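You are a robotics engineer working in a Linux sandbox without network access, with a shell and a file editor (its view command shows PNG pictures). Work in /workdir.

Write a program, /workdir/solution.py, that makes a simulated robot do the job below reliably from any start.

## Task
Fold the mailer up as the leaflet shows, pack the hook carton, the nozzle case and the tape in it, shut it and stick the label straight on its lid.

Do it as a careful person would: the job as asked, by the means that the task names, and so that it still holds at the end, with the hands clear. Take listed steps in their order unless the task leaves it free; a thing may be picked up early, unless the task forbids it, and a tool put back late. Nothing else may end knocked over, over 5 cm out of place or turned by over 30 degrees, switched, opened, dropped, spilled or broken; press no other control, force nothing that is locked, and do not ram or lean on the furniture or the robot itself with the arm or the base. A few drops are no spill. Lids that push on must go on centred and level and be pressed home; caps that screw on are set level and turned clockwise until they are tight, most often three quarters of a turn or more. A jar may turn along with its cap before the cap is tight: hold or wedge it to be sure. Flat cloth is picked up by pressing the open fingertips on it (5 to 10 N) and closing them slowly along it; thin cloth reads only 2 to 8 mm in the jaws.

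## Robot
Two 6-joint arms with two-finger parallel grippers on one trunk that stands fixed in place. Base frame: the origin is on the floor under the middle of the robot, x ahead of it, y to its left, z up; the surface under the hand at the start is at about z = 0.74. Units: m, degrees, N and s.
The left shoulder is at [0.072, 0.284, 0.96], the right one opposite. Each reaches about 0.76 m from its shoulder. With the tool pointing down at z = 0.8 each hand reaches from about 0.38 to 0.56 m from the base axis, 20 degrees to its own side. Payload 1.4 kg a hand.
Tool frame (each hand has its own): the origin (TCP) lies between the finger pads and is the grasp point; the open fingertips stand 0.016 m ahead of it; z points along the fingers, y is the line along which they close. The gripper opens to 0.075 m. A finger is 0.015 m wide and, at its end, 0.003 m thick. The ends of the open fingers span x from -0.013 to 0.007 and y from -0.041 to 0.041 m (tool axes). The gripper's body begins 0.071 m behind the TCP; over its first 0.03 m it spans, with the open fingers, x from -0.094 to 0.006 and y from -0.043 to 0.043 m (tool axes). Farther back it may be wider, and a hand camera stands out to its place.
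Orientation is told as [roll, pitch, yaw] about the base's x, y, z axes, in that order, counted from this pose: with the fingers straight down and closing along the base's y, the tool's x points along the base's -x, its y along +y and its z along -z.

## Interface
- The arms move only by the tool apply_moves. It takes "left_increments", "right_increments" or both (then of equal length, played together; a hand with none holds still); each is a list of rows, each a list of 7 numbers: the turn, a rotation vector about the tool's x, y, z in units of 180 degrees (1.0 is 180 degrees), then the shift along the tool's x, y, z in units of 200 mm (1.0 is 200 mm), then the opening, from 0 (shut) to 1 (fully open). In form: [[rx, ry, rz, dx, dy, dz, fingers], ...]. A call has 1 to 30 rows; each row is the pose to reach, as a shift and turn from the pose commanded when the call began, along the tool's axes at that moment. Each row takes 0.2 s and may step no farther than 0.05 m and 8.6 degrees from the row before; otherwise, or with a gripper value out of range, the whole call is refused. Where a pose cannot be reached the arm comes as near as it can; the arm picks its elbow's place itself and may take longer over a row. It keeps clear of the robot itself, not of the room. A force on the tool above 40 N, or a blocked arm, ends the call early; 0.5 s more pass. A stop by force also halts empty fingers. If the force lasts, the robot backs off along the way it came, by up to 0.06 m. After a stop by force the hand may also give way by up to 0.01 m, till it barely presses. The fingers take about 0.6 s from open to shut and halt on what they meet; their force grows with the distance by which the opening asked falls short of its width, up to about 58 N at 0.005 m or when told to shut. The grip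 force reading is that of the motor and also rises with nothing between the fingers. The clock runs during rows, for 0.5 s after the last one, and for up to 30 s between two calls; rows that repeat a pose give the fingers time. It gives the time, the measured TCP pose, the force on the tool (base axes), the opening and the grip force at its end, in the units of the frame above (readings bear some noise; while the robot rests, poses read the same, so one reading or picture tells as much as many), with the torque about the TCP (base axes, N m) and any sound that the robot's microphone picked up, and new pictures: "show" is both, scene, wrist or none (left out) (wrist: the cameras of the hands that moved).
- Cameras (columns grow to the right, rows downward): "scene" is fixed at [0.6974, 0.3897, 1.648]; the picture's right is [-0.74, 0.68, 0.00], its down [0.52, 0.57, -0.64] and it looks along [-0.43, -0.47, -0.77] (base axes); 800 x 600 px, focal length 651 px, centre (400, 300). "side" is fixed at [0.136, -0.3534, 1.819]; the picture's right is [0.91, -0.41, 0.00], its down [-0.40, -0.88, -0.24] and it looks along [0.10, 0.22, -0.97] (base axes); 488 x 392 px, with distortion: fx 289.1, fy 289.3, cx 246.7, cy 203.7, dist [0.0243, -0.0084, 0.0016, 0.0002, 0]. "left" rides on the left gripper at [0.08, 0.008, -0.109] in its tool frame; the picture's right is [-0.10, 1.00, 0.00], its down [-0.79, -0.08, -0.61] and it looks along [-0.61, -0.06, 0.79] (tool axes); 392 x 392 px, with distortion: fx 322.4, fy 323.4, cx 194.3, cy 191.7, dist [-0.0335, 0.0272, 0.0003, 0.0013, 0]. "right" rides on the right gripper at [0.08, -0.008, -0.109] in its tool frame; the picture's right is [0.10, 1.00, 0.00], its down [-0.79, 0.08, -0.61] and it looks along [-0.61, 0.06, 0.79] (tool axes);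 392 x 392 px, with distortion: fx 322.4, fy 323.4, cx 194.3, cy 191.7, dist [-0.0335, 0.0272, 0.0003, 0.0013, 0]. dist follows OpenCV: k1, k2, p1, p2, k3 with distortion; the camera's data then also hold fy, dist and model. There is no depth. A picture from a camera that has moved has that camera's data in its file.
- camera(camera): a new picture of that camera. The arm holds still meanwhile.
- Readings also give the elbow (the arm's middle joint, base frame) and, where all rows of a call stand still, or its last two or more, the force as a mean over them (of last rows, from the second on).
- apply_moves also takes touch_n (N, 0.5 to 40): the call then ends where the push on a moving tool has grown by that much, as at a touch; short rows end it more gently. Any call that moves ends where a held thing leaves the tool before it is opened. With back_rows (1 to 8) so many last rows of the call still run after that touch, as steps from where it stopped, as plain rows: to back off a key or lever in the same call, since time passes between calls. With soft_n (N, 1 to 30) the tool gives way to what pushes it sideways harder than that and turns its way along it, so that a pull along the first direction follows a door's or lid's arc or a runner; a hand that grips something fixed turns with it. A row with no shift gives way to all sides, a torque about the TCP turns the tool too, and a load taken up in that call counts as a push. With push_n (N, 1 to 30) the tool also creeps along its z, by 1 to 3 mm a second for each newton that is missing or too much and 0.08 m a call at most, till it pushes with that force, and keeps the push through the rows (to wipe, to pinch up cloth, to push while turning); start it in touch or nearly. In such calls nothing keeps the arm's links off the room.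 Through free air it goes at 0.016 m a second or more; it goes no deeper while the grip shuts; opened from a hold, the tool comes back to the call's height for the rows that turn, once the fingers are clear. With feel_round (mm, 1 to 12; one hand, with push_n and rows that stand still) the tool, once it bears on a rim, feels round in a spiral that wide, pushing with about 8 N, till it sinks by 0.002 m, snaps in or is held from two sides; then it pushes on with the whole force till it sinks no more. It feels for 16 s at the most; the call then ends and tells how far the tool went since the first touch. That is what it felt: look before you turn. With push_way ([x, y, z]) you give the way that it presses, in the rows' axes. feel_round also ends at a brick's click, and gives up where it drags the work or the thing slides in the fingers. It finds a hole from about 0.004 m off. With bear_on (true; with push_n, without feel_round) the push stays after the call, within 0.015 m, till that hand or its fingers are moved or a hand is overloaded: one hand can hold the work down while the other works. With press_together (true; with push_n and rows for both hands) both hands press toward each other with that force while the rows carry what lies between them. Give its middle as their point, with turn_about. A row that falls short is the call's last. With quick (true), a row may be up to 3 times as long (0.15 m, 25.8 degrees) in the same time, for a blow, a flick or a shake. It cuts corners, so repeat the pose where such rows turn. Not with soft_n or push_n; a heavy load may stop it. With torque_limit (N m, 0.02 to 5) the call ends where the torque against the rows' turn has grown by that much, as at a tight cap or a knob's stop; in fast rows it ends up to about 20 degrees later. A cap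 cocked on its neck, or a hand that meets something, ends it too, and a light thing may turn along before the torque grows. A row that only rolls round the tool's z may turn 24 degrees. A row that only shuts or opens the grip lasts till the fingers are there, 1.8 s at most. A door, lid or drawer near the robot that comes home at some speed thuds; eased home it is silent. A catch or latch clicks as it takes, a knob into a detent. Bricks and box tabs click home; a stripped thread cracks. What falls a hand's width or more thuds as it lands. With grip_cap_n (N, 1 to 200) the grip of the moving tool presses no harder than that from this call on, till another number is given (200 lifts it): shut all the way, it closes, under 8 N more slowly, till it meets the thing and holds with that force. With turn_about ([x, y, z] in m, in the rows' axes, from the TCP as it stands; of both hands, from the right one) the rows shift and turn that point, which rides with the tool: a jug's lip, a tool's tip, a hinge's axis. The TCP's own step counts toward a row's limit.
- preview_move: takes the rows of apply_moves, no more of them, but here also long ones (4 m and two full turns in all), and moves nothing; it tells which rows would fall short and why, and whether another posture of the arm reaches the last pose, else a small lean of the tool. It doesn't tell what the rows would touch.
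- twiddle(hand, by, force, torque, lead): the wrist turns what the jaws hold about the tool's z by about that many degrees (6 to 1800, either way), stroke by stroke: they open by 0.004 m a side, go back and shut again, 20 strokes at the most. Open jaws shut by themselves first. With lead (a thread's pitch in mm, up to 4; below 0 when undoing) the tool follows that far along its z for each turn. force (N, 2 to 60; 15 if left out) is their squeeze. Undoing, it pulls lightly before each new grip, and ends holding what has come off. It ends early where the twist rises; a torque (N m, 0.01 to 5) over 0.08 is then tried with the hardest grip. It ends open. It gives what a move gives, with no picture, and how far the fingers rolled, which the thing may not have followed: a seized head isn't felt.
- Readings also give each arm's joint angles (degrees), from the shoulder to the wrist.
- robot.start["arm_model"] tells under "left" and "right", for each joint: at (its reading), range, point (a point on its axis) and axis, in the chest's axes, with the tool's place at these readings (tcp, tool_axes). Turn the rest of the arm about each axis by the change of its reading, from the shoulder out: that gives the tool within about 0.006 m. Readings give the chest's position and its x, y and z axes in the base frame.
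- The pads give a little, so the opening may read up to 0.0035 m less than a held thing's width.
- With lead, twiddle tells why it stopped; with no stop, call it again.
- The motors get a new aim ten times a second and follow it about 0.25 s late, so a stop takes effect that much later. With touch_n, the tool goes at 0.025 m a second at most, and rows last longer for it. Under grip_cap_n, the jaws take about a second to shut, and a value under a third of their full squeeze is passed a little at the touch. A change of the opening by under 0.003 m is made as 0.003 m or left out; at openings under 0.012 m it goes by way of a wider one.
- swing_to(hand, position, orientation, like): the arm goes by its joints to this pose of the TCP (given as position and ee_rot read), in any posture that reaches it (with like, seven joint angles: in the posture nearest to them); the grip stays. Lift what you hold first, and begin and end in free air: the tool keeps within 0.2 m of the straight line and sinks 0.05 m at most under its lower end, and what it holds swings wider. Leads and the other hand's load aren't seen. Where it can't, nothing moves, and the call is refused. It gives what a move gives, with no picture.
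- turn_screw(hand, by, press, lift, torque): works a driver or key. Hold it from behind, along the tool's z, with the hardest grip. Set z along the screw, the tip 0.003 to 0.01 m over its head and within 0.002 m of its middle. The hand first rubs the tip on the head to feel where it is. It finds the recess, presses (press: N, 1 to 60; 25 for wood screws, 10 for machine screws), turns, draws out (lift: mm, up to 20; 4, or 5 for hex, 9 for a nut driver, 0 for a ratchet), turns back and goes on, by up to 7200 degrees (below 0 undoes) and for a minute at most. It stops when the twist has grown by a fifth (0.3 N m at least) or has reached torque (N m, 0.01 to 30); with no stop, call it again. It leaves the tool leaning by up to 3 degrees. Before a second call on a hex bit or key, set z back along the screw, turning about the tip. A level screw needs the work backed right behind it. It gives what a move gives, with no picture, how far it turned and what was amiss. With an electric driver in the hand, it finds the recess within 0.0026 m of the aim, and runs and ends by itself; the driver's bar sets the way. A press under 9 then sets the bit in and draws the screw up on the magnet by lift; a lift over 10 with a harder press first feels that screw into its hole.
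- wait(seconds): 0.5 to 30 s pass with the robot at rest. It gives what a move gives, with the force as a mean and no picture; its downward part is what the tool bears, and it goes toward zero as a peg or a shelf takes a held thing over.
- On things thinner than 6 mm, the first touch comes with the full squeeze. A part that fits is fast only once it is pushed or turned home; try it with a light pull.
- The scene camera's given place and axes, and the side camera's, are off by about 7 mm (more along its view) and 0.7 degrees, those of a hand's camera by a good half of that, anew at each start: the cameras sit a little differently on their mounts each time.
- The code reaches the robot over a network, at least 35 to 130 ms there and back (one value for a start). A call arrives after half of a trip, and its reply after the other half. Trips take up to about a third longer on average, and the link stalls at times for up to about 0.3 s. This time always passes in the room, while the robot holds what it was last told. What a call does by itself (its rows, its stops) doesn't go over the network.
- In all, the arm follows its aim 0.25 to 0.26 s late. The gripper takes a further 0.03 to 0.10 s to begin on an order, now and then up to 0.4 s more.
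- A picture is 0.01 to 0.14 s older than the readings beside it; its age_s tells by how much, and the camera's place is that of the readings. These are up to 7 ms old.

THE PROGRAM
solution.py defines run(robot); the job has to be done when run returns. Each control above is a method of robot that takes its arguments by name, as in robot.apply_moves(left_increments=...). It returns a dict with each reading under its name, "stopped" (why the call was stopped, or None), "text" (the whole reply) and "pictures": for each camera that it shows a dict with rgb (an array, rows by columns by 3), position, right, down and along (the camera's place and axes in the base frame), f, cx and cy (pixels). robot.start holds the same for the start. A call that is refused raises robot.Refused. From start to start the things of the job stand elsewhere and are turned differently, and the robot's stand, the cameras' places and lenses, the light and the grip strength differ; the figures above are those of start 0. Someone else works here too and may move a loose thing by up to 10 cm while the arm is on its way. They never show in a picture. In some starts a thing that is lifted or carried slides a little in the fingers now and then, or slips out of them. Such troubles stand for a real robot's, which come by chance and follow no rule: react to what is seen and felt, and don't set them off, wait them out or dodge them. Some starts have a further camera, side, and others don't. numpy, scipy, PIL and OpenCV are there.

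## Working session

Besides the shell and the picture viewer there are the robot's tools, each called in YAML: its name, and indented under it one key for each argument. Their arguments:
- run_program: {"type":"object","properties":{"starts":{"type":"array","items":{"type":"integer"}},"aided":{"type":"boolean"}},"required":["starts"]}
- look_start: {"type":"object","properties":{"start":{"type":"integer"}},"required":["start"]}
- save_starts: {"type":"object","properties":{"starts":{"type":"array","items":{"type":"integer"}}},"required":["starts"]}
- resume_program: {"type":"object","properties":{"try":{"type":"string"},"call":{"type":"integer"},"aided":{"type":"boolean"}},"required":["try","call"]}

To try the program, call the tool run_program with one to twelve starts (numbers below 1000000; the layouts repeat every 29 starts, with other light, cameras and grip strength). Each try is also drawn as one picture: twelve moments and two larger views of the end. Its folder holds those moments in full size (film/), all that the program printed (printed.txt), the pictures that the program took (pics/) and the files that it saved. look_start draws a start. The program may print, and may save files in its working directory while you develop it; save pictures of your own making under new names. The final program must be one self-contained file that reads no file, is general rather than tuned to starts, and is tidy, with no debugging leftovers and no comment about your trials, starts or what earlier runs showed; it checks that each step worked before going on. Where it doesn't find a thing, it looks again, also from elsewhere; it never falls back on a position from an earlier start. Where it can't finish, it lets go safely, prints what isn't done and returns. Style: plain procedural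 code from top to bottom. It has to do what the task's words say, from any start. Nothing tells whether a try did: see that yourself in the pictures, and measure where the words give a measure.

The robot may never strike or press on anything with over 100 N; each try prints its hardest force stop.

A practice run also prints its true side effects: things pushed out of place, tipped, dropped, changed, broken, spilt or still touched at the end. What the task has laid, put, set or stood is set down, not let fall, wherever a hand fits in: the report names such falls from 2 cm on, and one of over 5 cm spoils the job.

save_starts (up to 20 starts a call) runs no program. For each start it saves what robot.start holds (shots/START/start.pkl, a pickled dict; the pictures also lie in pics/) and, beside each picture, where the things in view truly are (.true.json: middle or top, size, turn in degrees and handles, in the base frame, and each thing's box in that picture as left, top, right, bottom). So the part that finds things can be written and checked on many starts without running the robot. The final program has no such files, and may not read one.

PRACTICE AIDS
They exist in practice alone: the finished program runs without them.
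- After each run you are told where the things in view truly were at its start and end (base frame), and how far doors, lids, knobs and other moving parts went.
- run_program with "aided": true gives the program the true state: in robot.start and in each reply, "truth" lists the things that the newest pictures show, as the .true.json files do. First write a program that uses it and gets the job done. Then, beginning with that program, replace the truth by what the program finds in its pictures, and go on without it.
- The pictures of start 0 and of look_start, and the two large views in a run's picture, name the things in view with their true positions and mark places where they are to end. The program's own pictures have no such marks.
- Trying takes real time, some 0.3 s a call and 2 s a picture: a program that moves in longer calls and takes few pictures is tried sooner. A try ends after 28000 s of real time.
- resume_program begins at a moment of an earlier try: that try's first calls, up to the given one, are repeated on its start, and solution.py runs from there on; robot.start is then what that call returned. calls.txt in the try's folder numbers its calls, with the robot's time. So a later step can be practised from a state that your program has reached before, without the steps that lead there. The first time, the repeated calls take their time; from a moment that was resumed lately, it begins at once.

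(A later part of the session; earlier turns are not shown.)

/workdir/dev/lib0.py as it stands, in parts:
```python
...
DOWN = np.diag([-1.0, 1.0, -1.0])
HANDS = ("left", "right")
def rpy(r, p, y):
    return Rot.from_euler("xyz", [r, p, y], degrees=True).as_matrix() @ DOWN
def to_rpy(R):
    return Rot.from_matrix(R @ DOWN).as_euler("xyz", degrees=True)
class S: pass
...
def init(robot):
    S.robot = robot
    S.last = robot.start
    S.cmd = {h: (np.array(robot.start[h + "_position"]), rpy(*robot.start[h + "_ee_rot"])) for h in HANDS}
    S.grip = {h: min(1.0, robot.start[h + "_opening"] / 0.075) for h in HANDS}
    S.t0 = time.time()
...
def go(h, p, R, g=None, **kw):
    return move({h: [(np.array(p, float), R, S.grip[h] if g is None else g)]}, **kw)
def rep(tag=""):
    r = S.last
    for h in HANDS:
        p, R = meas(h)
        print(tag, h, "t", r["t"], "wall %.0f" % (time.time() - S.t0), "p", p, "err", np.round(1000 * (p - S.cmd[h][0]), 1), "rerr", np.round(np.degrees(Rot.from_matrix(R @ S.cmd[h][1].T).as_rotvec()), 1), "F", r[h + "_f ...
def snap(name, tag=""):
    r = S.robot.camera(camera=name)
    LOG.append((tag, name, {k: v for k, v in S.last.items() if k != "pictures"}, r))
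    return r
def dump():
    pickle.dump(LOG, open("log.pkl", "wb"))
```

run_program:
  starts: [28]
  aided: true

```text
start 28: the program ran to its end; ended at 10 s after 12 calls; force stops 0; side effects: none; picture: runs/003_start28/film.png
truly, at the start (base frame, m): mailer middle [0.33, 0.002, 0.741], turned -86.0 degrees; hook carton middle [0.574, -0.285, 0.752], turned -83.0 degrees; mailer inside top [0.334, 0.002, 0.743], turned -86.0 degrees; nozzle case middle [0.494, -0.289, 0.752], turned -93.0 degrees; tape middle [0.414, -0.293, 0.752], turned 93.0 degrees; label middle [0.349, 0.374, 0.815], turned -88.0 degrees; mailer left outer wall middle [0.321, 0.127, 0.741], turned to -0.0 degrees (shut 90.0, open 0.0); mailer left wall top middle [0.319, 0.163, 0.741], turned to 0.0 degrees (shut 90.0, open 0.0); mailer left back ear middle [0.407, 0.121, 0.741], turned to 0.0 degrees (shut 90.0, open 0.0); mailer left front ear middle [0.237, 0.109, 0.741], turned to -0.0 degrees (shut 90.0, open 0.0); mailer left inner wall middle [0.316, 0.198, 0.741], turned to 0.0 degrees (shut 90.0, open 0.0); mailer back wall middle [0.416, 0.007, 0.741], turned to -0.0 degrees (shut 90.0, open 0.0); mailer front wall middle [0.244, -0.004, 0.741], turned to 0.0 degrees (shut 90.0, open 0.0); mailer left lid wing middle [0.494, 0.119, 0.741], turned to 0.0 degrees (shut 90.0, open 0.0); mailer lid middle [0.501, 0.013, 0.741], turned to -0.0 degrees (shut 90.0, open 0.0); mailer right outer wall middle [0.338, -0.124, 0.741], turned to -0.0 degrees (shut 90.0, open 0.0)
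truly, at the end (base frame, m): mailer middle [0.33, 0.002, 0.741], turned -86.0 degrees; hook carton middle [0.574, -0.285, 0.752], turned -83.0 degrees; mailer inside top [0.334, 0.002, 0.743], turned -86.0 degrees; nozzle case middle [0.494, -0.289, 0.752], turned -93.0 degrees; tape middle [0.414, -0.293, 0.752], turned 93.0 degrees; label middle [0.349, 0.374, 0.815], turned -88.0 degrees; mailer right outer wall middle [0.338, -0.124, 0.741], turned to -0.0 degrees (shut 90.0, open 0.0); mailer right wall top middle [0.341, -0.16, 0.741], turned to 0.0 degrees (shut 90.0, open 0.0); mailer right inner wall middle [0.343, -0.195, 0.741], turned to 0.0 degrees (shut 90.0, open 0.0); mailer right front ear middle [0.252, -0.118, 0.741], turned to -0.0 degrees (shut 90.0, open 0.0); mailer right back ear middle [0.422, -0.106, 0.741], turned to 0.0 degrees (shut 90.0, open 0.0); mailer front wall middle [0.244, -0.004, 0.741], turned to 0.0 degrees (shut 90.0, open 0.0); mailer back wall middle [0.416, 0.007, 0.741], turned to -0.0 degrees (shut 90.0, open 0.0); mailer right lid wing middle [0.508, -0.093, 0.741], turned to 0.0 degrees (shut 90.0, open 0.0); mailer left outer wall middle [0.321, 0.127, 0.741], turned to -0.0 degrees (shut 90.0, open 0.0); mailer left back ear middle [0.407, 0.121, 0.741], turned to 0.0 degrees (shut 90.0, open 0.0)
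truly, parts that move: mailer left outer wall turns from 90 (shut) to 0 (open) degrees: -0 at the start, -0 to -0 on the way, -0 at the end; mailer left wall top turns from 90 (shut) to 0 (open) degrees: 0 at the start, 0 to 0 on the way, 0 at the end; mailer left back ear turns from 90 (shut) to 0 (open) degrees: 0 at the start, 0 to 0 on the way, 0 at the end; mailer left front ear turns from 90 (shut) to 0 (open) degrees: -0 at the start, -0 to -0 on the way, -0 at the end; mailer left inner wall turns from 90 (shut) to 0 (open) degrees: 0 at the start, 0 to 0 on the way, 0 at the end; mailer back wall turns from 90 (shut) to 0 (open) degrees: -0 at the start, -0 to -0 on the way, -0 at the end; mailer front wall turns from 90 (shut) to 0 (open) degrees: 0 at the start, 0 to 0 on the way, 0 at the end; mailer left lid wing turns from 90 (shut) to 0 (open) degrees: 0 at the start, 0 to 0 on the way, 0 at the end
 'left_joint angles', 'left_elbow', 'right_position', 'right_ee_rot', 'right_ft_force', 'right_wrist_torque', 'right_opening', 'right_grip_force', 'right_joint angles', 'right_elbow', 'chest position', 'chest axes', 'truth', 'pictures', 'arm_model'])
a left t 0.8 wall 1 p [0.3302 0.1003 0.9499] err [ 0.2  0.3 -0.1] rerr [ 0.2  0.1 -0.1] F [0.8, -0.1, 0.8] op 0.075 q [32.5, 22.5, 0.0, 84.3, 73.4, 90.1, 32.5]
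a right t 0.8 wall 1 p [ 0.2302 -0.4932  1.0142] err [ 0.  -0.1  0. ] rerr [0. 0. 0.] F [0.1, -0.6, 0.2] op 0.075 q [-41.8, 3.6, 0.0, 93.0, 83.0, 90.5, -41.7]
t: 0.8
left_position: [0.3302, 0.1003, 0.9499]
left_ee_rot: [0.2, 0.1, -0.1]
left_ft_force: [0.8, -0.1, 0.8]
left_wrist_torque: [-0.01, 0.03, 0.03]
left_opening: 0.075
left_grip_force: 0.0
left_joint angles: [32.5, 22.5, 0.0, 84.3, 73.4, 90.1, 32.5]
left_elbow: [0.1621, 0.2349, 1.204]
right_position: [0.2302, -0.4932, 1.0142]
right_ee_rot: [-0.6, 0.1, -0.1]
right_ft_force: [0.1, -0.6, 0.2]
right_wrist_torque: [-0.01, 0.05, -0.04]
right_opening: 0.075
right_grip_force: 0.2
right_joint angles: [-41.8, 3.6, 0.0, 93.0, 83.0, 90.5, -41.7]
right_elbow: [0.0872, -0.3241, 1.2229]
left joints allow a turn about the tool's z of: [160.0, -80.0]
chest position: [-0.0, 0.0001, 0.96]
chest axes: [[1.0, 0.0, 0.0], [0.0, 1.0, 0.0], [0.0, 0.0, 1.0]]
dict_keys(['stopped', 'text', 'taken', 'truth', 'pictures']) taken
b left t 4.3 wall 3 p [0.3299 0.1004 0.95  ] err [-0.1  0.4  0. ] rerr [ 0.2  0.2 -0. ] F [1.4, -1.1, 0.2] op 0.075 q [32.5, 22.5, 0.0, 84.3, 73.4, 90.1, 32.5]
b right t 4.3 wall 3 p [ 0.3276 -0.1311  0.9006] err [-2.4 -1.1  0.6] rerr [0.1 0.3 0.1] F [-1.7, -1.8, -0.3] op 0.075 q [28.3, 20.4, 0.0, 98.7, 61.0, 89.7, 28.2]
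c left t 7.7 wall 6 p [0.3604 0.1006 0.9494] err [ 0.4  0.6 -0.6] rerr [0.3 0.1 0.3] F [-0.5, 0.3, 0.4] op 0.075 q [39.0, 26.0, 0.0, 79.6, 74.6, 90.2, -50.6]
c right t 7.7 wall 6 p [ 0.3278 -0.1311  0.9006] err [-2.2 -1.1  0.6] rerr [0.1 0.2 0.2] F [-1.1, -0.6, -0.2] op 0.075 q [28.3, 20.4, 0.0, 98.7, 61.0, 89.8, 28.2]
d left t 9.9 wall 8 p [0.3601 0.0807 1.    ] err [0.1 0.7 0. ] rerr [0.3 0.2 0.3] F [3.3, -1.2, 0.7] op 0.075 q [24.0, 6.2, 0.0, 98.6, 53.2, 50.1, -57.5]
d right t 9.9 wall 8 p [ 0.3278 -0.131   0.9006] err [-2.2 -1.   0.6] rerr [0.1 0.2 0.2] F [-0.5, -1.2, 1.1] op 0.075 q [28.3, 20.4, 0.0, 98.7, 61.0, 89.8, 28.2]
left hand would fall short: row 1 (row 1: the arm would meet the other arm; short by 0.342 m and 0.0 degrees; no clear posture reaches the last pose from here)
```

```bash
cd /workdir/runs/003_start28; ls -R . | head -60; cat calls.txt | cut -c1-200; cd /workdir; python3 -c "
import cv2,glob,numpy as np
fs=sorted(f for f in glob.glob('runs/003_start28/pics/*.png') if 'left' in f or 'right' in f)
print(fs)
ims=[cv2.resize(cv2.imread(f),None,fx=2,fy=2,interpolation=cv2.INTER_CUBIC) for f in fs[-4:]]
cv2.imwrite('v/a.png',np.vstack([np.hstack(ims[:2]),np.hstack(ims[2:])]))
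"
```

```text
.:
calls.txt
film
film.png
log.pkl
pics
printed.txt
solution.py

./film:
00_0s.png
01_0s.png
02_4s.png
03_4s.png
04_4s.png
05_8s.png
06_8s.png
07_10s.png
08_10s.png
09_10s.png
10_10s.png
11_10s.png

./pics:
000_left.json
000_left.png
000_right.json
000_right.png
000_scene.json
000_scene.png
000_side.json
000_side.png
002_left.json
002_left.png
004_right.json
004_right.png
005_scene.json
005_scene.png
007_left.json
007_left.png
008_scene.json
008_scene.png
010_left.json
010_left.png
011_scene.json
011_scene.png
1 0.8 s apply_moves
2 0.9 s camera
3 4.3 s apply_moves
4 4.4 s camera
5 4.5 s camera
6 7.7 s apply_moves
7 7.8 s camera
8 7.9 s camera
9 9.9 s apply_moves
10 10.0 s camera
11 10.1 s camera
12 10.2 s preview_move
['runs/003_start28/pics/000_left.png', 'runs/003_start28/pics/000_right.png', 'runs/003_start28/pics/002_left.png', 'runs/003_start28/pics/004_right.png', 'runs/003_start28/pics/007_left.png', 'runs/003_start28/pics/010_left.png']
```

View /workdir/v/a.png

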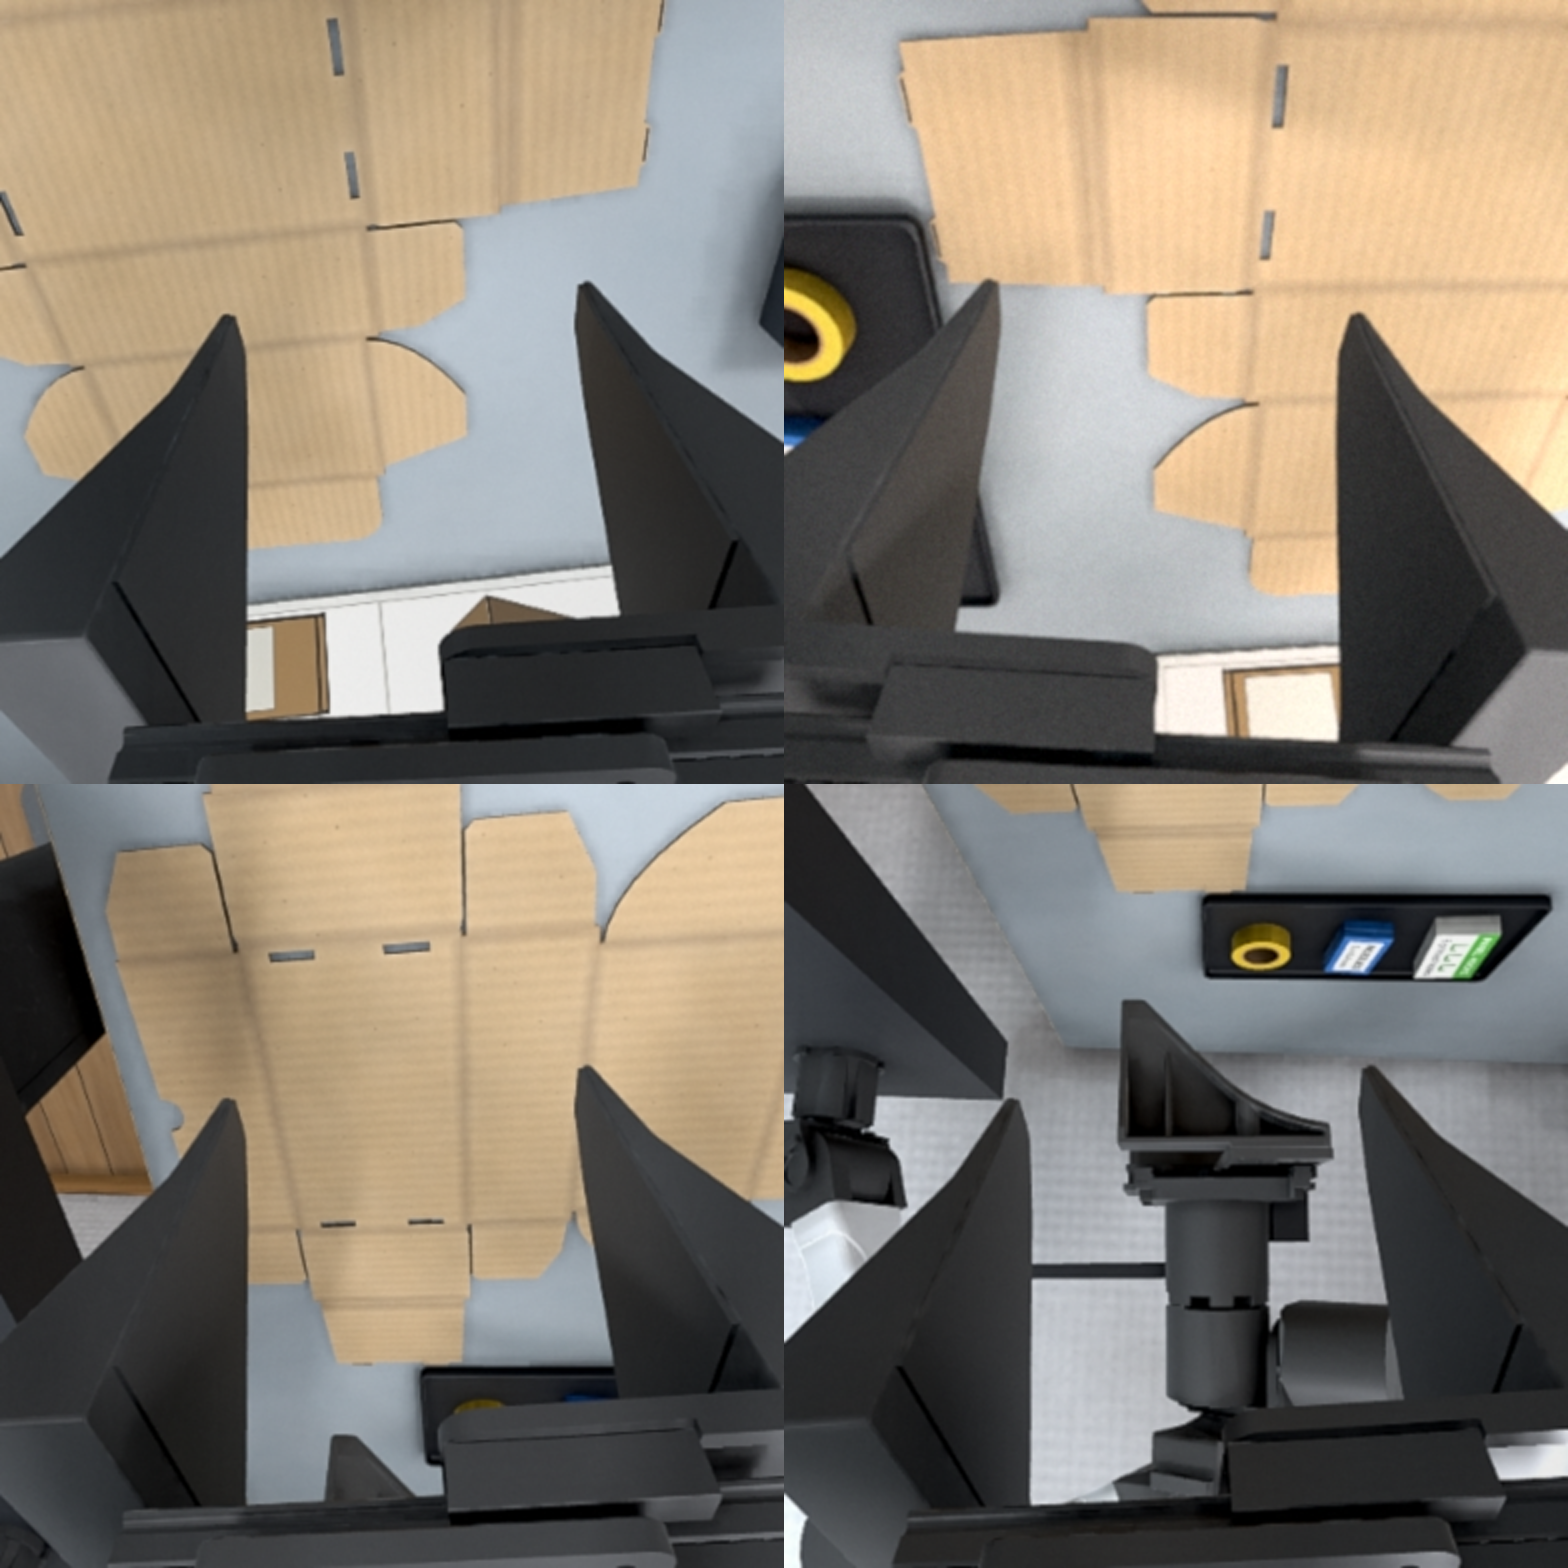

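View /workdir/runs/003_start28/film.png

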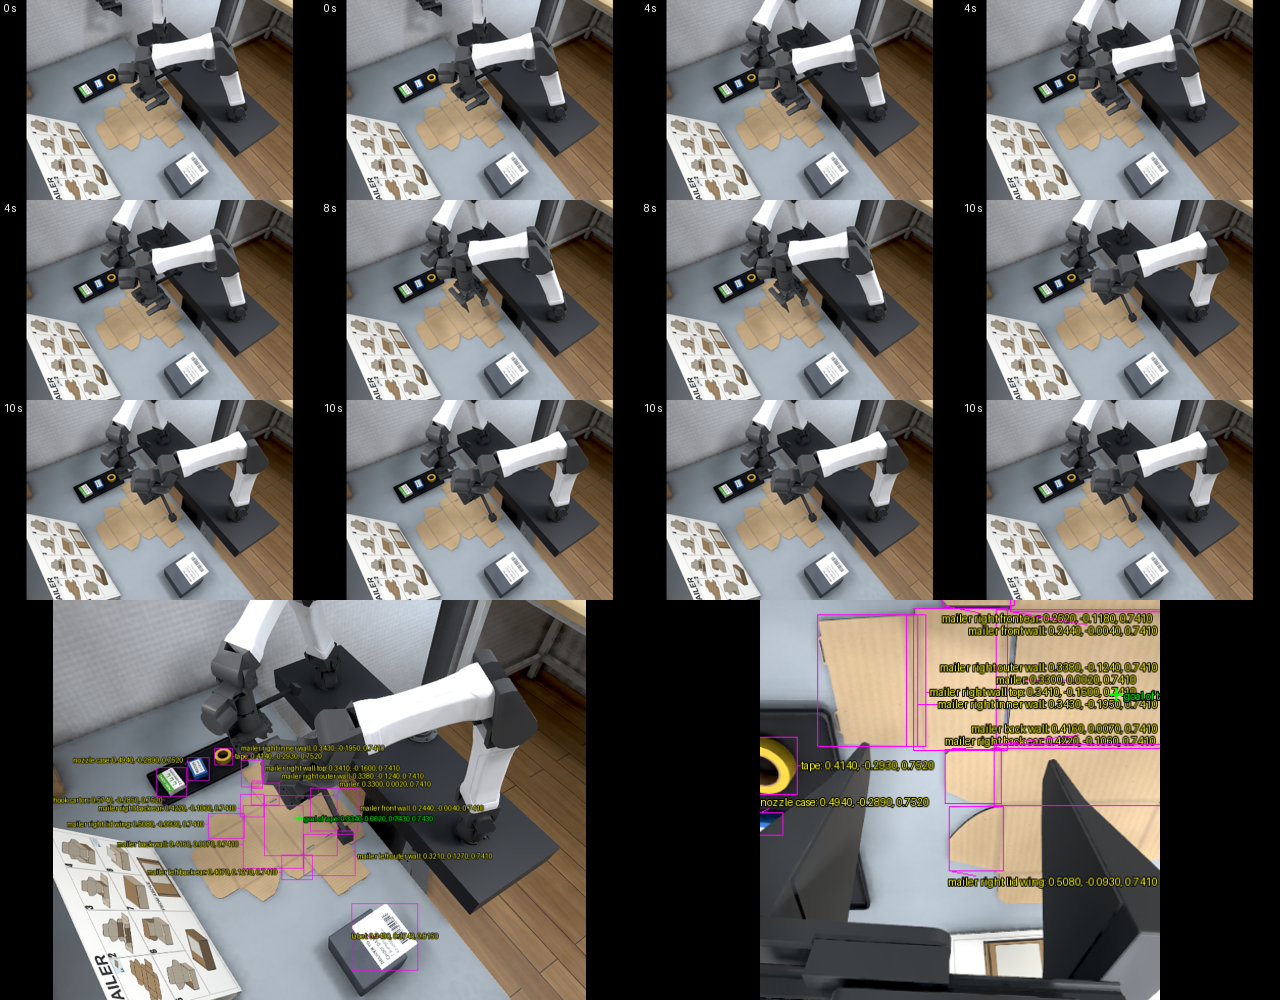

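```bash
cd /workdir; cat > dev/e1.py <<'EOF'
def run(robot):
    init(robot)
    c = robot.start["pictures"]["scene"]
    print(c["position"], c["along"], c["right"], c["down"])
    p = c["position"] + 0.36 * c["along"] + 0.06 * c["down"]
    print(p)
    a = c["along"]; d = c["down"]; r = c["right"]
    # tool z along picture's down; look along tool y, then along tool x
    Ry = np.column_stack([np.cross(a, d), a, d])
    Ry2 = np.column_stack([np.cross(-a, d), -a, d])
    Rx = np.column_stack([a, np.cross(d, a), d])
    Rx2 = np.column_stack([-a, np.cross(d, -a), d])
    go("left", [0.35, 0.3, 1.05], rpy(0, 0, 0))
    for R in (Ry, Ry2, Rx, Rx2):
        print(to_rpy(R))
        try:
            S.last = robot.swing_to(hand="left", position=list(p), orientation=list(to_rpy(R)))
        except robot.Refused as e:
            print(e); continue
        S.cmd["left"] = (p, R)
        go("left", p, R, 1.0, hold=2); rep()
        snap("scene")
        go("left", p, R, 0.0, hold=3)
        snap("scene"); snap("left")
    dump()
EOF
cat dev/lib0.py dev/e1.py > solution.py
```

```text
(no output)
```

run_program:
  starts: [10]

```text
start 10: the program ran to its end; ended at 3 s after 5 calls; force stops 0; side effects: none; picture: runs/004_start10/film.png
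truly, at the start (base frame, m): mailer middle [0.43, -0.177, 0.741], turned -101.0 degrees; hook carton middle [0.544, -0.429, 0.752], turned 69.0 degrees; mailer inside top [0.433, -0.178, 0.743], turned -101.0 degrees; nozzle case middle [0.616, -0.463, 0.752], turned 59.0 degrees; tape middle [0.688, -0.497, 0.752], turned -115.0 degrees; label middle [0.461, 0.259, 0.815], turned -101.0 degrees; mailer left front ear middle [0.369, -0.049, 0.741], turned to -0.0 degrees (shut 90.0, open 0.0); mailer front wall middle [0.345, -0.16, 0.741], turned to 0.0 degrees (shut 90.0, open 0.0); mailer left wall top middle [0.462, -0.019, 0.741], turned to 0.0 degrees (shut 90.0, open 0.0); mailer left outer wall middle [0.455, -0.054, 0.741], turned to -0.0 degrees (shut 90.0, open 0.0); mailer left inner wall middle [0.469, 0.016, 0.741], turned to 0.0 degrees (shut 90.0, open 0.0); mailer left back ear middle [0.536, -0.082, 0.741], turned to 0.0 degrees (shut 90.0, open 0.0); mailer right front ear middle [0.324, -0.272, 0.741], turned to -0.0 degrees (shut 90.0, open 0.0); mailer right inner wall middle [0.391, -0.37, 0.741], turned to 0.0 degrees (shut 90.0, open 0.0); label feeder middle [0.498, 0.252, 0.777], turned -101.0 degrees; mailer back wall middle [0.515, -0.194, 0.741], turned to -0.0 degrees (shut 90.0, open 0.0)
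truly, at the end (base frame, m): mailer middle [0.43, -0.177, 0.741], turned -101.0 degrees; hook carton middle [0.544, -0.429, 0.752], turned 69.0 degrees; mailer inside top [0.433, -0.178, 0.743], turned -101.0 degrees; nozzle case middle [0.616, -0.463, 0.752], turned 59.0 degrees; tape middle [0.688, -0.497, 0.752], turned -115.0 degrees; label middle [0.461, 0.259, 0.815], turned -101.0 degrees; label feeder middle [0.498, 0.252, 0.777], turned -101.0 degrees; mailer right inner wall middle [0.391, -0.37, 0.741], turned to 0.0 degrees (shut 90.0, open 0.0); mailer left inner wall middle [0.469, 0.016, 0.741], turned to 0.0 degrees (shut 90.0, open 0.0); mailer right wall top middle [0.398, -0.336, 0.741], turned to 0.0 degrees (shut 90.0, open 0.0); mailer left wall top middle [0.462, -0.019, 0.741], turned to 0.0 degrees (shut 90.0, open 0.0); mailer left front ear middle [0.369, -0.049, 0.741], turned to -0.0 degrees (shut 90.0, open 0.0); mailer right front ear middle [0.324, -0.272, 0.741], turned to -0.0 degrees (shut 90.0, open 0.0); mailer right outer wall middle [0.405, -0.301, 0.741], turned to -0.0 degrees (shut 90.0, open 0.0); mailer left outer wall middle [0.455, -0.054, 0.741], turned to -0.0 degrees (shut 90.0, open 0.0)
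truly, parts that move: mailer left front ear turns from 90 (shut) to 0 (open) degrees: -0 at the start, -0 to -0 on the way, -0 at the end; mailer front wall turns from 90 (shut) to 0 (open) degrees: 0 at the start, 0 to 0 on the way, 0 at the end; mailer left wall top turns from 90 (shut) to 0 (open) degrees: 0 at the start, 0 to 0 on the way, 0 at the end; mailer left outer wall turns from 90 (shut) to 0 (open) degrees: -0 at the start, -0 to -0 on the way, -0 at the end; mailer left inner wall turns from 90 (shut) to 0 (open) degrees: 0 at the start, 0 to 0 on the way, 0 at the end; mailer left back ear turns from 90 (shut) to 0 (open) degrees: 0 at the start, 0 to 0 on the way, 0 at the end; mailer right front ear turns from 90 (shut) to 0 (open) degrees: -0 at the start, -0 to -0 on the way, -0 at the end; mailer right inner wall turns from 90 (shut) to 0 (open) degrees: 0 at the start, 0 to 0 on the way, 0 at the end
[0.3345 0.6913 1.395 ] [ 0.1443 -0.7966 -0.587 ] [-0.984  -0.1783  0.    ] [-0.1047  0.5776 -0.8096]
[0.380166 0.43918  1.135104]
[-3.59448642e+01 -3.22804574e-03 -1.69730161e+02]
it found no way there; nothing moved
[3.59448642e+01 3.22804574e-03 1.02698390e+01]
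it found no way there; nothing moved
[ 3.98729808e-03 -3.59448641e+01  1.00267498e+02]
it found no way there; nothing moved
[-3.98729808e-03  3.59448641e+01 -7.97325016e+01]
it found no way there; nothing moved
```

```bash
cd /workdir; cat > dev/kin.py <<'EOF'
import numpy as np
from scipy.spatial.transform import Rotation as Rot
def rot(axis, ang):
    x, y, z = axis; c, s = np.cos(ang), np.sin(ang); C = 1 - c
    return np.array([[c+x*x*C, x*y*C-z*s, x*z*C+y*s], [y*x*C+z*s, c+y*y*C, y*z*C-x*s], [z*x*C-y*s, z*y*C+x*s, c+z*z*C]])
IDX = [0, 1, 3, 4, 5, 6]
class Arm:
    def __init__(s, m, chest=(0, 0, 0.96)):
        s.at = np.array(m["at"])[IDX]; s.range = np.array(m["range"])[IDX]
        s.pt = np.array(m["point"])[IDX] + chest
        s.ax = np.array(m["axis"])[IDX]; s.ax /= np.linalg.norm(s.ax, axis=1)[:, None]
        s.p = np.array(m["tcp"]) + chest
        s.R = Rot.from_matrix(np.array(m["tool_axes"]).T).as_matrix()
    def fk(s, q, frames=False):
        R = np.eye(3); t = np.zeros(3); P = []; A = []
        for i in range(6):
            P.append(R @ s.pt[i] + t); A.append(R @ s.ax[i])
            Ri = rot(s.ax[i], np.radians(q[i] - s.at[i]))
            t = t + R @ (s.pt[i] - Ri @ s.pt[i]); R = R @ Ri
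        if frames: return R @ s.p + t, R @ s.R, np.array(P), np.array(A)
        return R @ s.p + t, R @ s.R
EOF
python3 -c "
import sys; sys.path.insert(0,'dev')
from kin import *
import pickle
np.set_printoptions(precision=4,suppress=True)
for st in (0,5):
  s=pickle.load(open(f'shots/{st}/start.pkl','rb'))
  for h in ('left','right'):
    a=Arm(s['arm_model'][h])
    p,R,P,A=a.fk([0,0,90,90,90,0],True)
    print(h,p,'\n',R,'\n',np.hstack([P,A]))
"
```

```text
left [0.281  0.3001 1.0437] 
 [[-1.     -0.0001  0.    ]
 [-0.0001  1.     -0.0001]
 [-0.     -0.0001 -1.    ]] 
 [[ 0.06    0.3     0.9191  0.      0.     -1.    ]
 [ 0.08    0.3     0.96   -0.0001  1.      0.    ]
 [ 0.08    0.2999  1.224  -0.0001  1.     -0.    ]
 [ 0.325   0.3     1.284  -0.0001  1.     -0.    ]
 [ 0.3645  0.3001  1.21    1.      0.0001  0.    ]
 [ 0.325   0.3001  1.1747 -0.      0.0001  1.    ]]
right [ 0.281  -0.3     1.0437] 
 [[-1.     -0.     -0.    ]
 [-0.      1.      0.0001]
 [ 0.      0.0001 -1.    ]] 
 [[ 0.06   -0.3     0.9191  0.      0.      1.    ]
 [ 0.08   -0.2999  0.96    0.0001  1.      0.    ]
 [ 0.08   -0.3     1.224   0.0001  1.     -0.    ]
 [ 0.325  -0.2999  1.284   0.0001  1.     -0.    ]
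 [ 0.3645 -0.3     1.21   -1.      0.0001  0.    ]
 [ 0.325  -0.3     1.1747  0.      0.0001 -1.    ]]
left [0.2811 0.3    1.0437] 
 [[-1.      0.     -0.    ]
 [ 0.      1.      0.0001]
 [ 0.      0.0001 -1.    ]] 
 [[ 0.06    0.3     0.9191  0.      0.     -1.    ]
 [ 0.08    0.2999  0.96    0.      1.      0.    ]
 [ 0.08    0.2999  1.224   0.      1.     -0.    ]
 [ 0.325   0.2999  1.284   0.      1.     -0.    ]
 [ 0.3645  0.3     1.21    1.     -0.      0.    ]
 [ 0.325   0.3     1.1747  0.     -0.0001  1.    ]]
right [ 0.2809 -0.3     1.0437] 
 [[-1.      0.0001 -0.0001]
 [ 0.0001  1.      0.    ]
 [ 0.0001  0.     -1.    ]] 
 [[ 0.06   -0.3     0.9191  0.      0.      1.    ]
 [ 0.08   -0.3     0.96    0.      1.      0.    ]
 [ 0.08   -0.3     1.224   0.      1.     -0.    ]
 [ 0.3251 -0.3     1.284   0.      1.      0.    ]
 [ 0.3645 -0.3     1.21   -1.      0.      0.0001]
 [ 0.325  -0.3     1.1747 -0.0001  0.     -1.    ]]
```

```bash
cd /workdir; cat >> dev/lib0.py <<'EOF'
LIM = np.array([[-148, 173], [-88, 118], [2, 175], [-88, 88], [2, 178], [-118, 118]], float)
def ik(h, p, R):
    sg = 1 if h == "left" else -1
    W = np.asarray(p) - 0.044 * R[:, 0] - 0.1663 * R[:, 2] - [0.06, 0.3 * sg, 0.96]
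    phi = np.arctan2(W[1], W[0])
    e = np.array([np.cos(phi), np.sin(phi), 0]); n = np.array([-e[1], e[0], 0]); up = np.array([0, 0, 1.0])
    z = R[:, 2]
    th = np.arctan2(z @ e, z[2]) % (2 * np.pi)
    l = np.sin(th) * e + np.cos(th) * up
    a5 = np.cross(l, n)
    q5 = 90 + sg * np.degrees(np.arcsin(np.clip(z @ n, -1, 1)))
    q6 = sg * np.degrees(np.arctan2(-R[:, 1] @ a5, -R[:, 0] @ a5))
    J = W - 0.074 * l
    r, hh = J @ e - 0.02, J[2]
    L1, L2 = 0.264, np.hypot(0.245, 0.06)
    c = (r * r + hh * hh - L1 * L1 - L2 * L2) / (2 * L1 * L2)
    if abs(c) > 1: return None
    el = np.arccos(c)
    q2 = np.degrees(np.arctan2(r, hh) - np.arctan2(L2 * np.sin(el), L1 + L2 * np.cos(el)))
    q3 = np.degrees(el + np.arctan2(0.06, 0.245))
    return np.array([-sg * np.degrees(phi), q2, q3, np.degrees(th) - q2 - q3, q5, q6])
def margin(h, p, R):
    q = ik(h, p, R)
    return -99 if q is None else min((q - LIM[:, 0]).min(), (LIM[:, 1] - q).min(), q[2] - 25)
EOF
python3 -c "
import sys; sys.path.insert(0,'dev')
from lib0 import *
np.set_printoptions(precision=1,suppress=True)
print(ik('left',[0.3601,0.0807,1.],rpy(-45, 0, 0) @ DOWN @ rpy(0,0,-90)), [24.0, 6.2, 0.0, 98.6, 53.2, 50.1, -57.5])
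print(ik('left',[0.3604,0.1006,0.9494],rpy(0,0,-90)),[39.0, 26.0, 0.0, 79.6, 74.6, 90.2, -50.6])
print(ik('right',[0.3278,-0.131,0.9006],rpy(0,0,0)),[28.3, 20.4, 0.0, 98.7, 61.0, 89.8, 28.2])
from kin import Arm
s=pickle.load(open('shots/0/start.pkl','rb'))
for h in HANDS:
    a=Arm(s['arm_model'][h]); q=[20,30,100,20,60,40]
    print(ik(h,*a.fk(q)))
"
```

```text
[ 23.9   6.1  98.8  53.   49.7 -58. ] [24.0, 6.2, 0.0, 98.6, 53.2, 50.1, -57.5]
[ 39.   25.7  79.9  74.4  90.  -51. ] [39.0, 26.0, 0.0, 79.6, 74.6, 90.2, -50.6]
[28.5 20.3 98.9 60.9 90.  28.5] [28.3, 20.4, 0.0, 98.7, 61.0, 89.8, 28.2]
[ 20.  30. 100.  20.  60.  40.]
[ 20.  30. 100.  20.  60.  40.]
```

```bash
cd /workdir; cat > dev/e1.py <<'EOF'
def run(robot):
    init(robot)
    RL = Rot.from_euler("x", -50, degrees=True).as_matrix() @ rpy(0, 0, -90)
    pl = np.array([0.38, 0.08, 0.90])
    print(ik("left", pl, RL))
    go("left", [0.36, 0.15, 0.97], rpy(0, 0, -60))
    go("left", pl, RL, hold=2); rep()
    for yaw, g in ((0, 1), (45, 1), (90, 1), (90, 0), (0, 0), (-80, 0), (-80, 1)):
        p = np.array([0.38, -0.05, 0.86]); R = rpy(0, 0, yaw)
        print(ik("right", p, R))
        go("right", p, R, g, hold=3); rep()
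        snap("left")
    dump()
EOF
cat dev/lib0.py dev/e1.py > solution.py; python3 -c "
import sys; sys.path.insert(0,'dev')
from lib0 import *
RL = Rot.from_euler('x', -50, degrees=True).as_matrix() @ rpy(0, 0, -90)
print(ik('left',[0.38,0.08,0.9],RL), RL@[0.08,0.008,-0.109]+[0.38,0.08,0.9], RL@[-0.61,-0.06,0.79])
for y in (0,45,90,-45,-80): print(ik('right',[0.38,-0.05,0.86],rpy(0,0,y)))
"
```

```text
[ 20.69554084  14.24632278 114.6348689   28.27953233  44.22447183
 -59.55636523] [0.388      0.21492185 0.90878029] [-0.06       -0.99727555 -0.0405151 ]
[34.48179298 41.74919211 74.99293914 63.25786876 90.         34.48179298]
[38.68194457 43.76775277 71.5066976  64.72554963 90.         -6.31805543]
[ 42.57524296  40.07923734  77.84043806  62.0803246   90.
 -47.42475704]
[31.93984185 35.39086222 85.64810716 58.96103062 90.         76.93984185]
[ 32.24283066  29.81623074  94.54561693  55.63815232  90.
 112.24283066]
```

run_program:
  starts: [28]

```text
start 28: the program ran to its end; ended at 25 s after 16 calls; force stops 0; side effects: none; picture: runs/005_start28/film.png
truly, at the start (base frame, m): mailer middle [0.33, 0.002, 0.741], turned -86.0 degrees; hook carton middle [0.574, -0.285, 0.752], turned -83.0 degrees; mailer inside top [0.334, 0.002, 0.743], turned -86.0 degrees; nozzle case middle [0.494, -0.289, 0.752], turned -93.0 degrees; tape middle [0.414, -0.293, 0.752], turned 93.0 degrees; label middle [0.349, 0.374, 0.815], turned -88.0 degrees; mailer left outer wall middle [0.321, 0.127, 0.741], turned to -0.0 degrees (shut 90.0, open 0.0); mailer left wall top middle [0.319, 0.163, 0.741], turned to 0.0 degrees (shut 90.0, open 0.0); mailer left back ear middle [0.407, 0.121, 0.741], turned to 0.0 degrees (shut 90.0, open 0.0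); mailer left front ear middle [0.237, 0.109, 0.741], turned to -0.0 degrees (shut 90.0, open 0.0); mailer left inner wall middle [0.316, 0.198, 0.741], turned to 0.0 degrees (shut 90.0, open 0.0); mailer back wall middle [0.416, 0.007, 0.741], turned to -0.0 degrees (shut 90.0, open 0.0); mailer front wall middle [0.244, -0.004, 0.741], turned to 0.0 degrees (shut 90.0, open 0.0); mailer left lid wing middle [0.494, 0.119, 0.741], turned to 0.0 degrees (shut 90.0, open 0.0); mailer lid middle [0.501, 0.013, 0.741], turned to -0.0 degrees (shut 90.0, open 0.0); mailer right outer wall middle [0.338, -0.124, 0.741], turned to -0.0 degrees (shut 90.0, open 0.0)
truly, at the end (base frame, m): mailer middle [0.33, 0.002, 0.741], turned -86.0 degrees; hook carton middle [0.574, -0.285, 0.752], turned -83.0 degrees; mailer inside top [0.334, 0.002, 0.743], turned -86.0 degrees; nozzle case middle [0.494, -0.289, 0.752], turned -93.0 degrees; tape middle [0.414, -0.293, 0.752], turned 93.0 degrees; label middle [0.349, 0.374, 0.815], turned -88.0 degrees; mailer right back ear middle [0.422, -0.106, 0.741], turned to 0.0 degrees (shut 90.0, open 0.0); mailer back wall middle [0.416, 0.007, 0.741], turned to -0.0 degrees (shut 90.0, open 0.0); mailer right outer wall middle [0.338, -0.124, 0.741], turned to -0.0 degrees (shut 90.0, open 0.0); mailer left back ear middle [0.407, 0.121, 0.741], turned to 0.0 degrees (shut 90.0, open 0.0); mailer right wall top middle [0.341, -0.16, 0.741], turned to 0.0 degrees (shut 90.0, open 0.0); mailer left outer wall middle [0.321, 0.127, 0.741], turned to -0.0 degrees (shut 90.0, open 0.0); mailer right lid wing middle [0.508, -0.093, 0.741], turned to 0.0 degrees (shut 90.0, open 0.0); mailer left wall top middle [0.319, 0.163, 0.741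], turned to 0.0 degrees (shut 90.0, open 0.0); mailer lid middle [0.501, 0.013, 0.741], turned to -0.0 degrees (shut 90.0, open 0.0); mailer right front ear middle [0.252, -0.118, 0.741], turned to -0.0 degrees (shut 90.0, open 0.0)
truly, parts that move: mailer left outer wall turns from 90 (shut) to 0 (open) degrees: -0 at the start, -0 to -0 on the way, -0 at the end; mailer left wall top turns from 90 (shut) to 0 (open) degrees: 0 at the start, 0 to 0 on the way, 0 at the end; mailer left back ear turns from 90 (shut) to 0 (open) degrees: 0 at the start, 0 to 0 on the way, 0 at the end; mailer left front ear turns from 90 (shut) to 0 (open) degrees: -0 at the start, -0 to -0 on the way, -0 at the end; mailer left inner wall turns from 90 (shut) to 0 (open) degrees: 0 at the start, 0 to 0 on the way, 0 at the end; mailer back wall turns from 90 (shut) to 0 (open) degrees: -0 at the start, -0 to -0 on the way, -0 at the end; mailer front wall turns from 90 (shut) to 0 (open) degrees: 0 at the start, 0 to 0 on the way, 0 at the end; mailer left lid wing turns from 90 (shut) to 0 (open) degrees: 0 at the start, 0 to 0 on the way, 0 at the end
492  0.8604] err [1.3 0.8 0.4] rerr [0.2 0.  0.1] F [-2.7, -2.4, -0.2] op 0.075 q [34.4, 42.0, 0.0, 74.4, 63.4, 89.8, 34.3]
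[38.68194457 43.76775277 71.5066976  64.72554963 90.         -6.31805543]
 left t 12.5 wall 8 p [0.3801 0.0804 0.9007] err [0.1 0.4 0.7] rerr [0.1 0.1 0. ] F [-0.9, -0.2, 0.4] op 0.075 q [20.6, 14.2, 0.0, 114.5, 28.6, 44.3, -59.5]
 right t 12.5 wall 8 p [ 0.3804 -0.0496  0.8601] err [0.4 0.4 0.1] rerr [ 0.1  0.1 -0.1] F [2.3, 0.2, 1.3] op 0.075 q [38.6, 43.9, 0.0, 71.2, 64.9, 89.9, -6.3]
[ 42.57524296  40.07923734  77.84043806  62.0803246   90.
 -47.42475704]
 left t 14.0 wall 9 p [0.3801 0.0804 0.9007] err [0.1 0.4 0.7] rerr [0.1 0.1 0. ] F [-2.6, 0.2, -0.5] op 0.075 q [20.6, 14.2, 0.0, 114.5, 28.6, 44.3, -59.5]
 right t 14.0 wall 9 p [ 0.3801 -0.0514  0.8597] err [ 0.1 -1.4 -0.3] rerr [ -0.1   0.1 -22.6] F [-3.7, -3.2, -0.2] op 0.075 q [40.6, 42.5, 0.0, 73.7, 63.9, 89.9, -26.8]
[ 42.57524296  40.07923734  77.84043806  62.0803246   90.
 -47.42475704]
 left t 15.9 wall 10 p [0.3802 0.0804 0.9007] err [0.2 0.4 0.7] rerr [0.1 0.1 0. ] F [-1.9, -0.3, 1.5] op 0.075 q [20.6, 14.2, 0.0, 114.5, 28.6, 44.3, -59.5]
 right t 15.9 wall 10 p [ 0.3804 -0.0499  0.8609] err [0.4 0.1 0.9] rerr [  0.    0.1 -22.6] F [1.1, 0.3, 0.3] op 0.0 q [40.7, 42.6, 0.0, 73.3, 64.1, 89.9, -26.7]
[34.48179298 41.74919211 74.99293914 63.25786876 90.         34.48179298]
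 left t 19.8 wall 13 p [0.3802 0.0804 0.9007] err [0.2 0.4 0.7] rerr [0.1 0.1 0. ] F [-1.6, 0.4, 0.2] op 0.075 q [20.6, 14.2, 0.0, 114.5, 28.6, 44.3, -59.5]
 right t 19.8 wall 13 p [ 0.3798 -0.0505  0.8596] err [-0.2 -0.5 -0.4] rerr [ -0.2   0.5 -22.1] F [0.7, 1.1, -0.8] op 0.0 q [32.8, 39.3, 0.0, 79.3, 61.8, 89.9, 55.0]
[ 32.24283066  29.81623074  94.54561693  55.63815232  90.
 112.24283066]
 left t 22.5 wall 15 p [0.3802 0.0804 0.9007] err [0.2 0.4 0.7] rerr [0.1 0.1 0. ] F [-1.6, -0.6, 0.6] op 0.075 q [20.6, 14.2, 0.0, 114.5, 28.6, 44.2, -59.5]
 right t 22.5 wall 15 p [ 0.3808 -0.0513  0.8599] err [ 0.8 -1.3 -0.1] rerr [-0.   0.3 -5.4] F [-0.6, -1.3, 0.1] op 0.0 q [32.2, 29.2, 0.0, 95.5, 55.5, 89.9, 117.7]
[ 32.24283066  29.81623074  94.54561693  55.63815232  90.
 112.24283066]
 left t 24.4 wall 17 p [0.3802 0.0804 0.9007] err [0.2 0.4 0.7] rerr [0.1 0.1 0. ] F [0.0, -0.2, 0.1] op 0.075 q [20.6, 14.2, 0.0, 114.4, 28.6, 44.2, -59.5]
 right t 24.4 wall 17 p [ 0.3803 -0.0515  0.8604] err [ 0.3 -1.5  0.4] rerr [ 0.2  0.  -5.5] F [-1.9, -1.1, -0.9] op 0.075 q [32.2, 28.9, 0.0, 95.9, 55.1, 89.8, 117.7]
```

```bash
cd /workdir; python3 -c "
import cv2,glob,numpy as np
fs=sorted(f for f in glob.glob('runs/005_start28/pics/*left.png'))[1:]
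ims=[cv2.resize(cv2.imread(f)[40:330,50:340],None,fx=2,fy=2,interpolation=cv2.INTER_CUBIC) for f in fs]
ims=[(255*(i/255.)**0.55).astype(np.uint8)[::-1,::-1] for i in ims]
ims=[ims[i] for i in (0,2,3,4,5,6)]
cv2.imwrite('v/a.png',np.vstack([np.hstack(ims[:3]),np.hstack(ims[3:])]))
"
```

```text
(no output)
```

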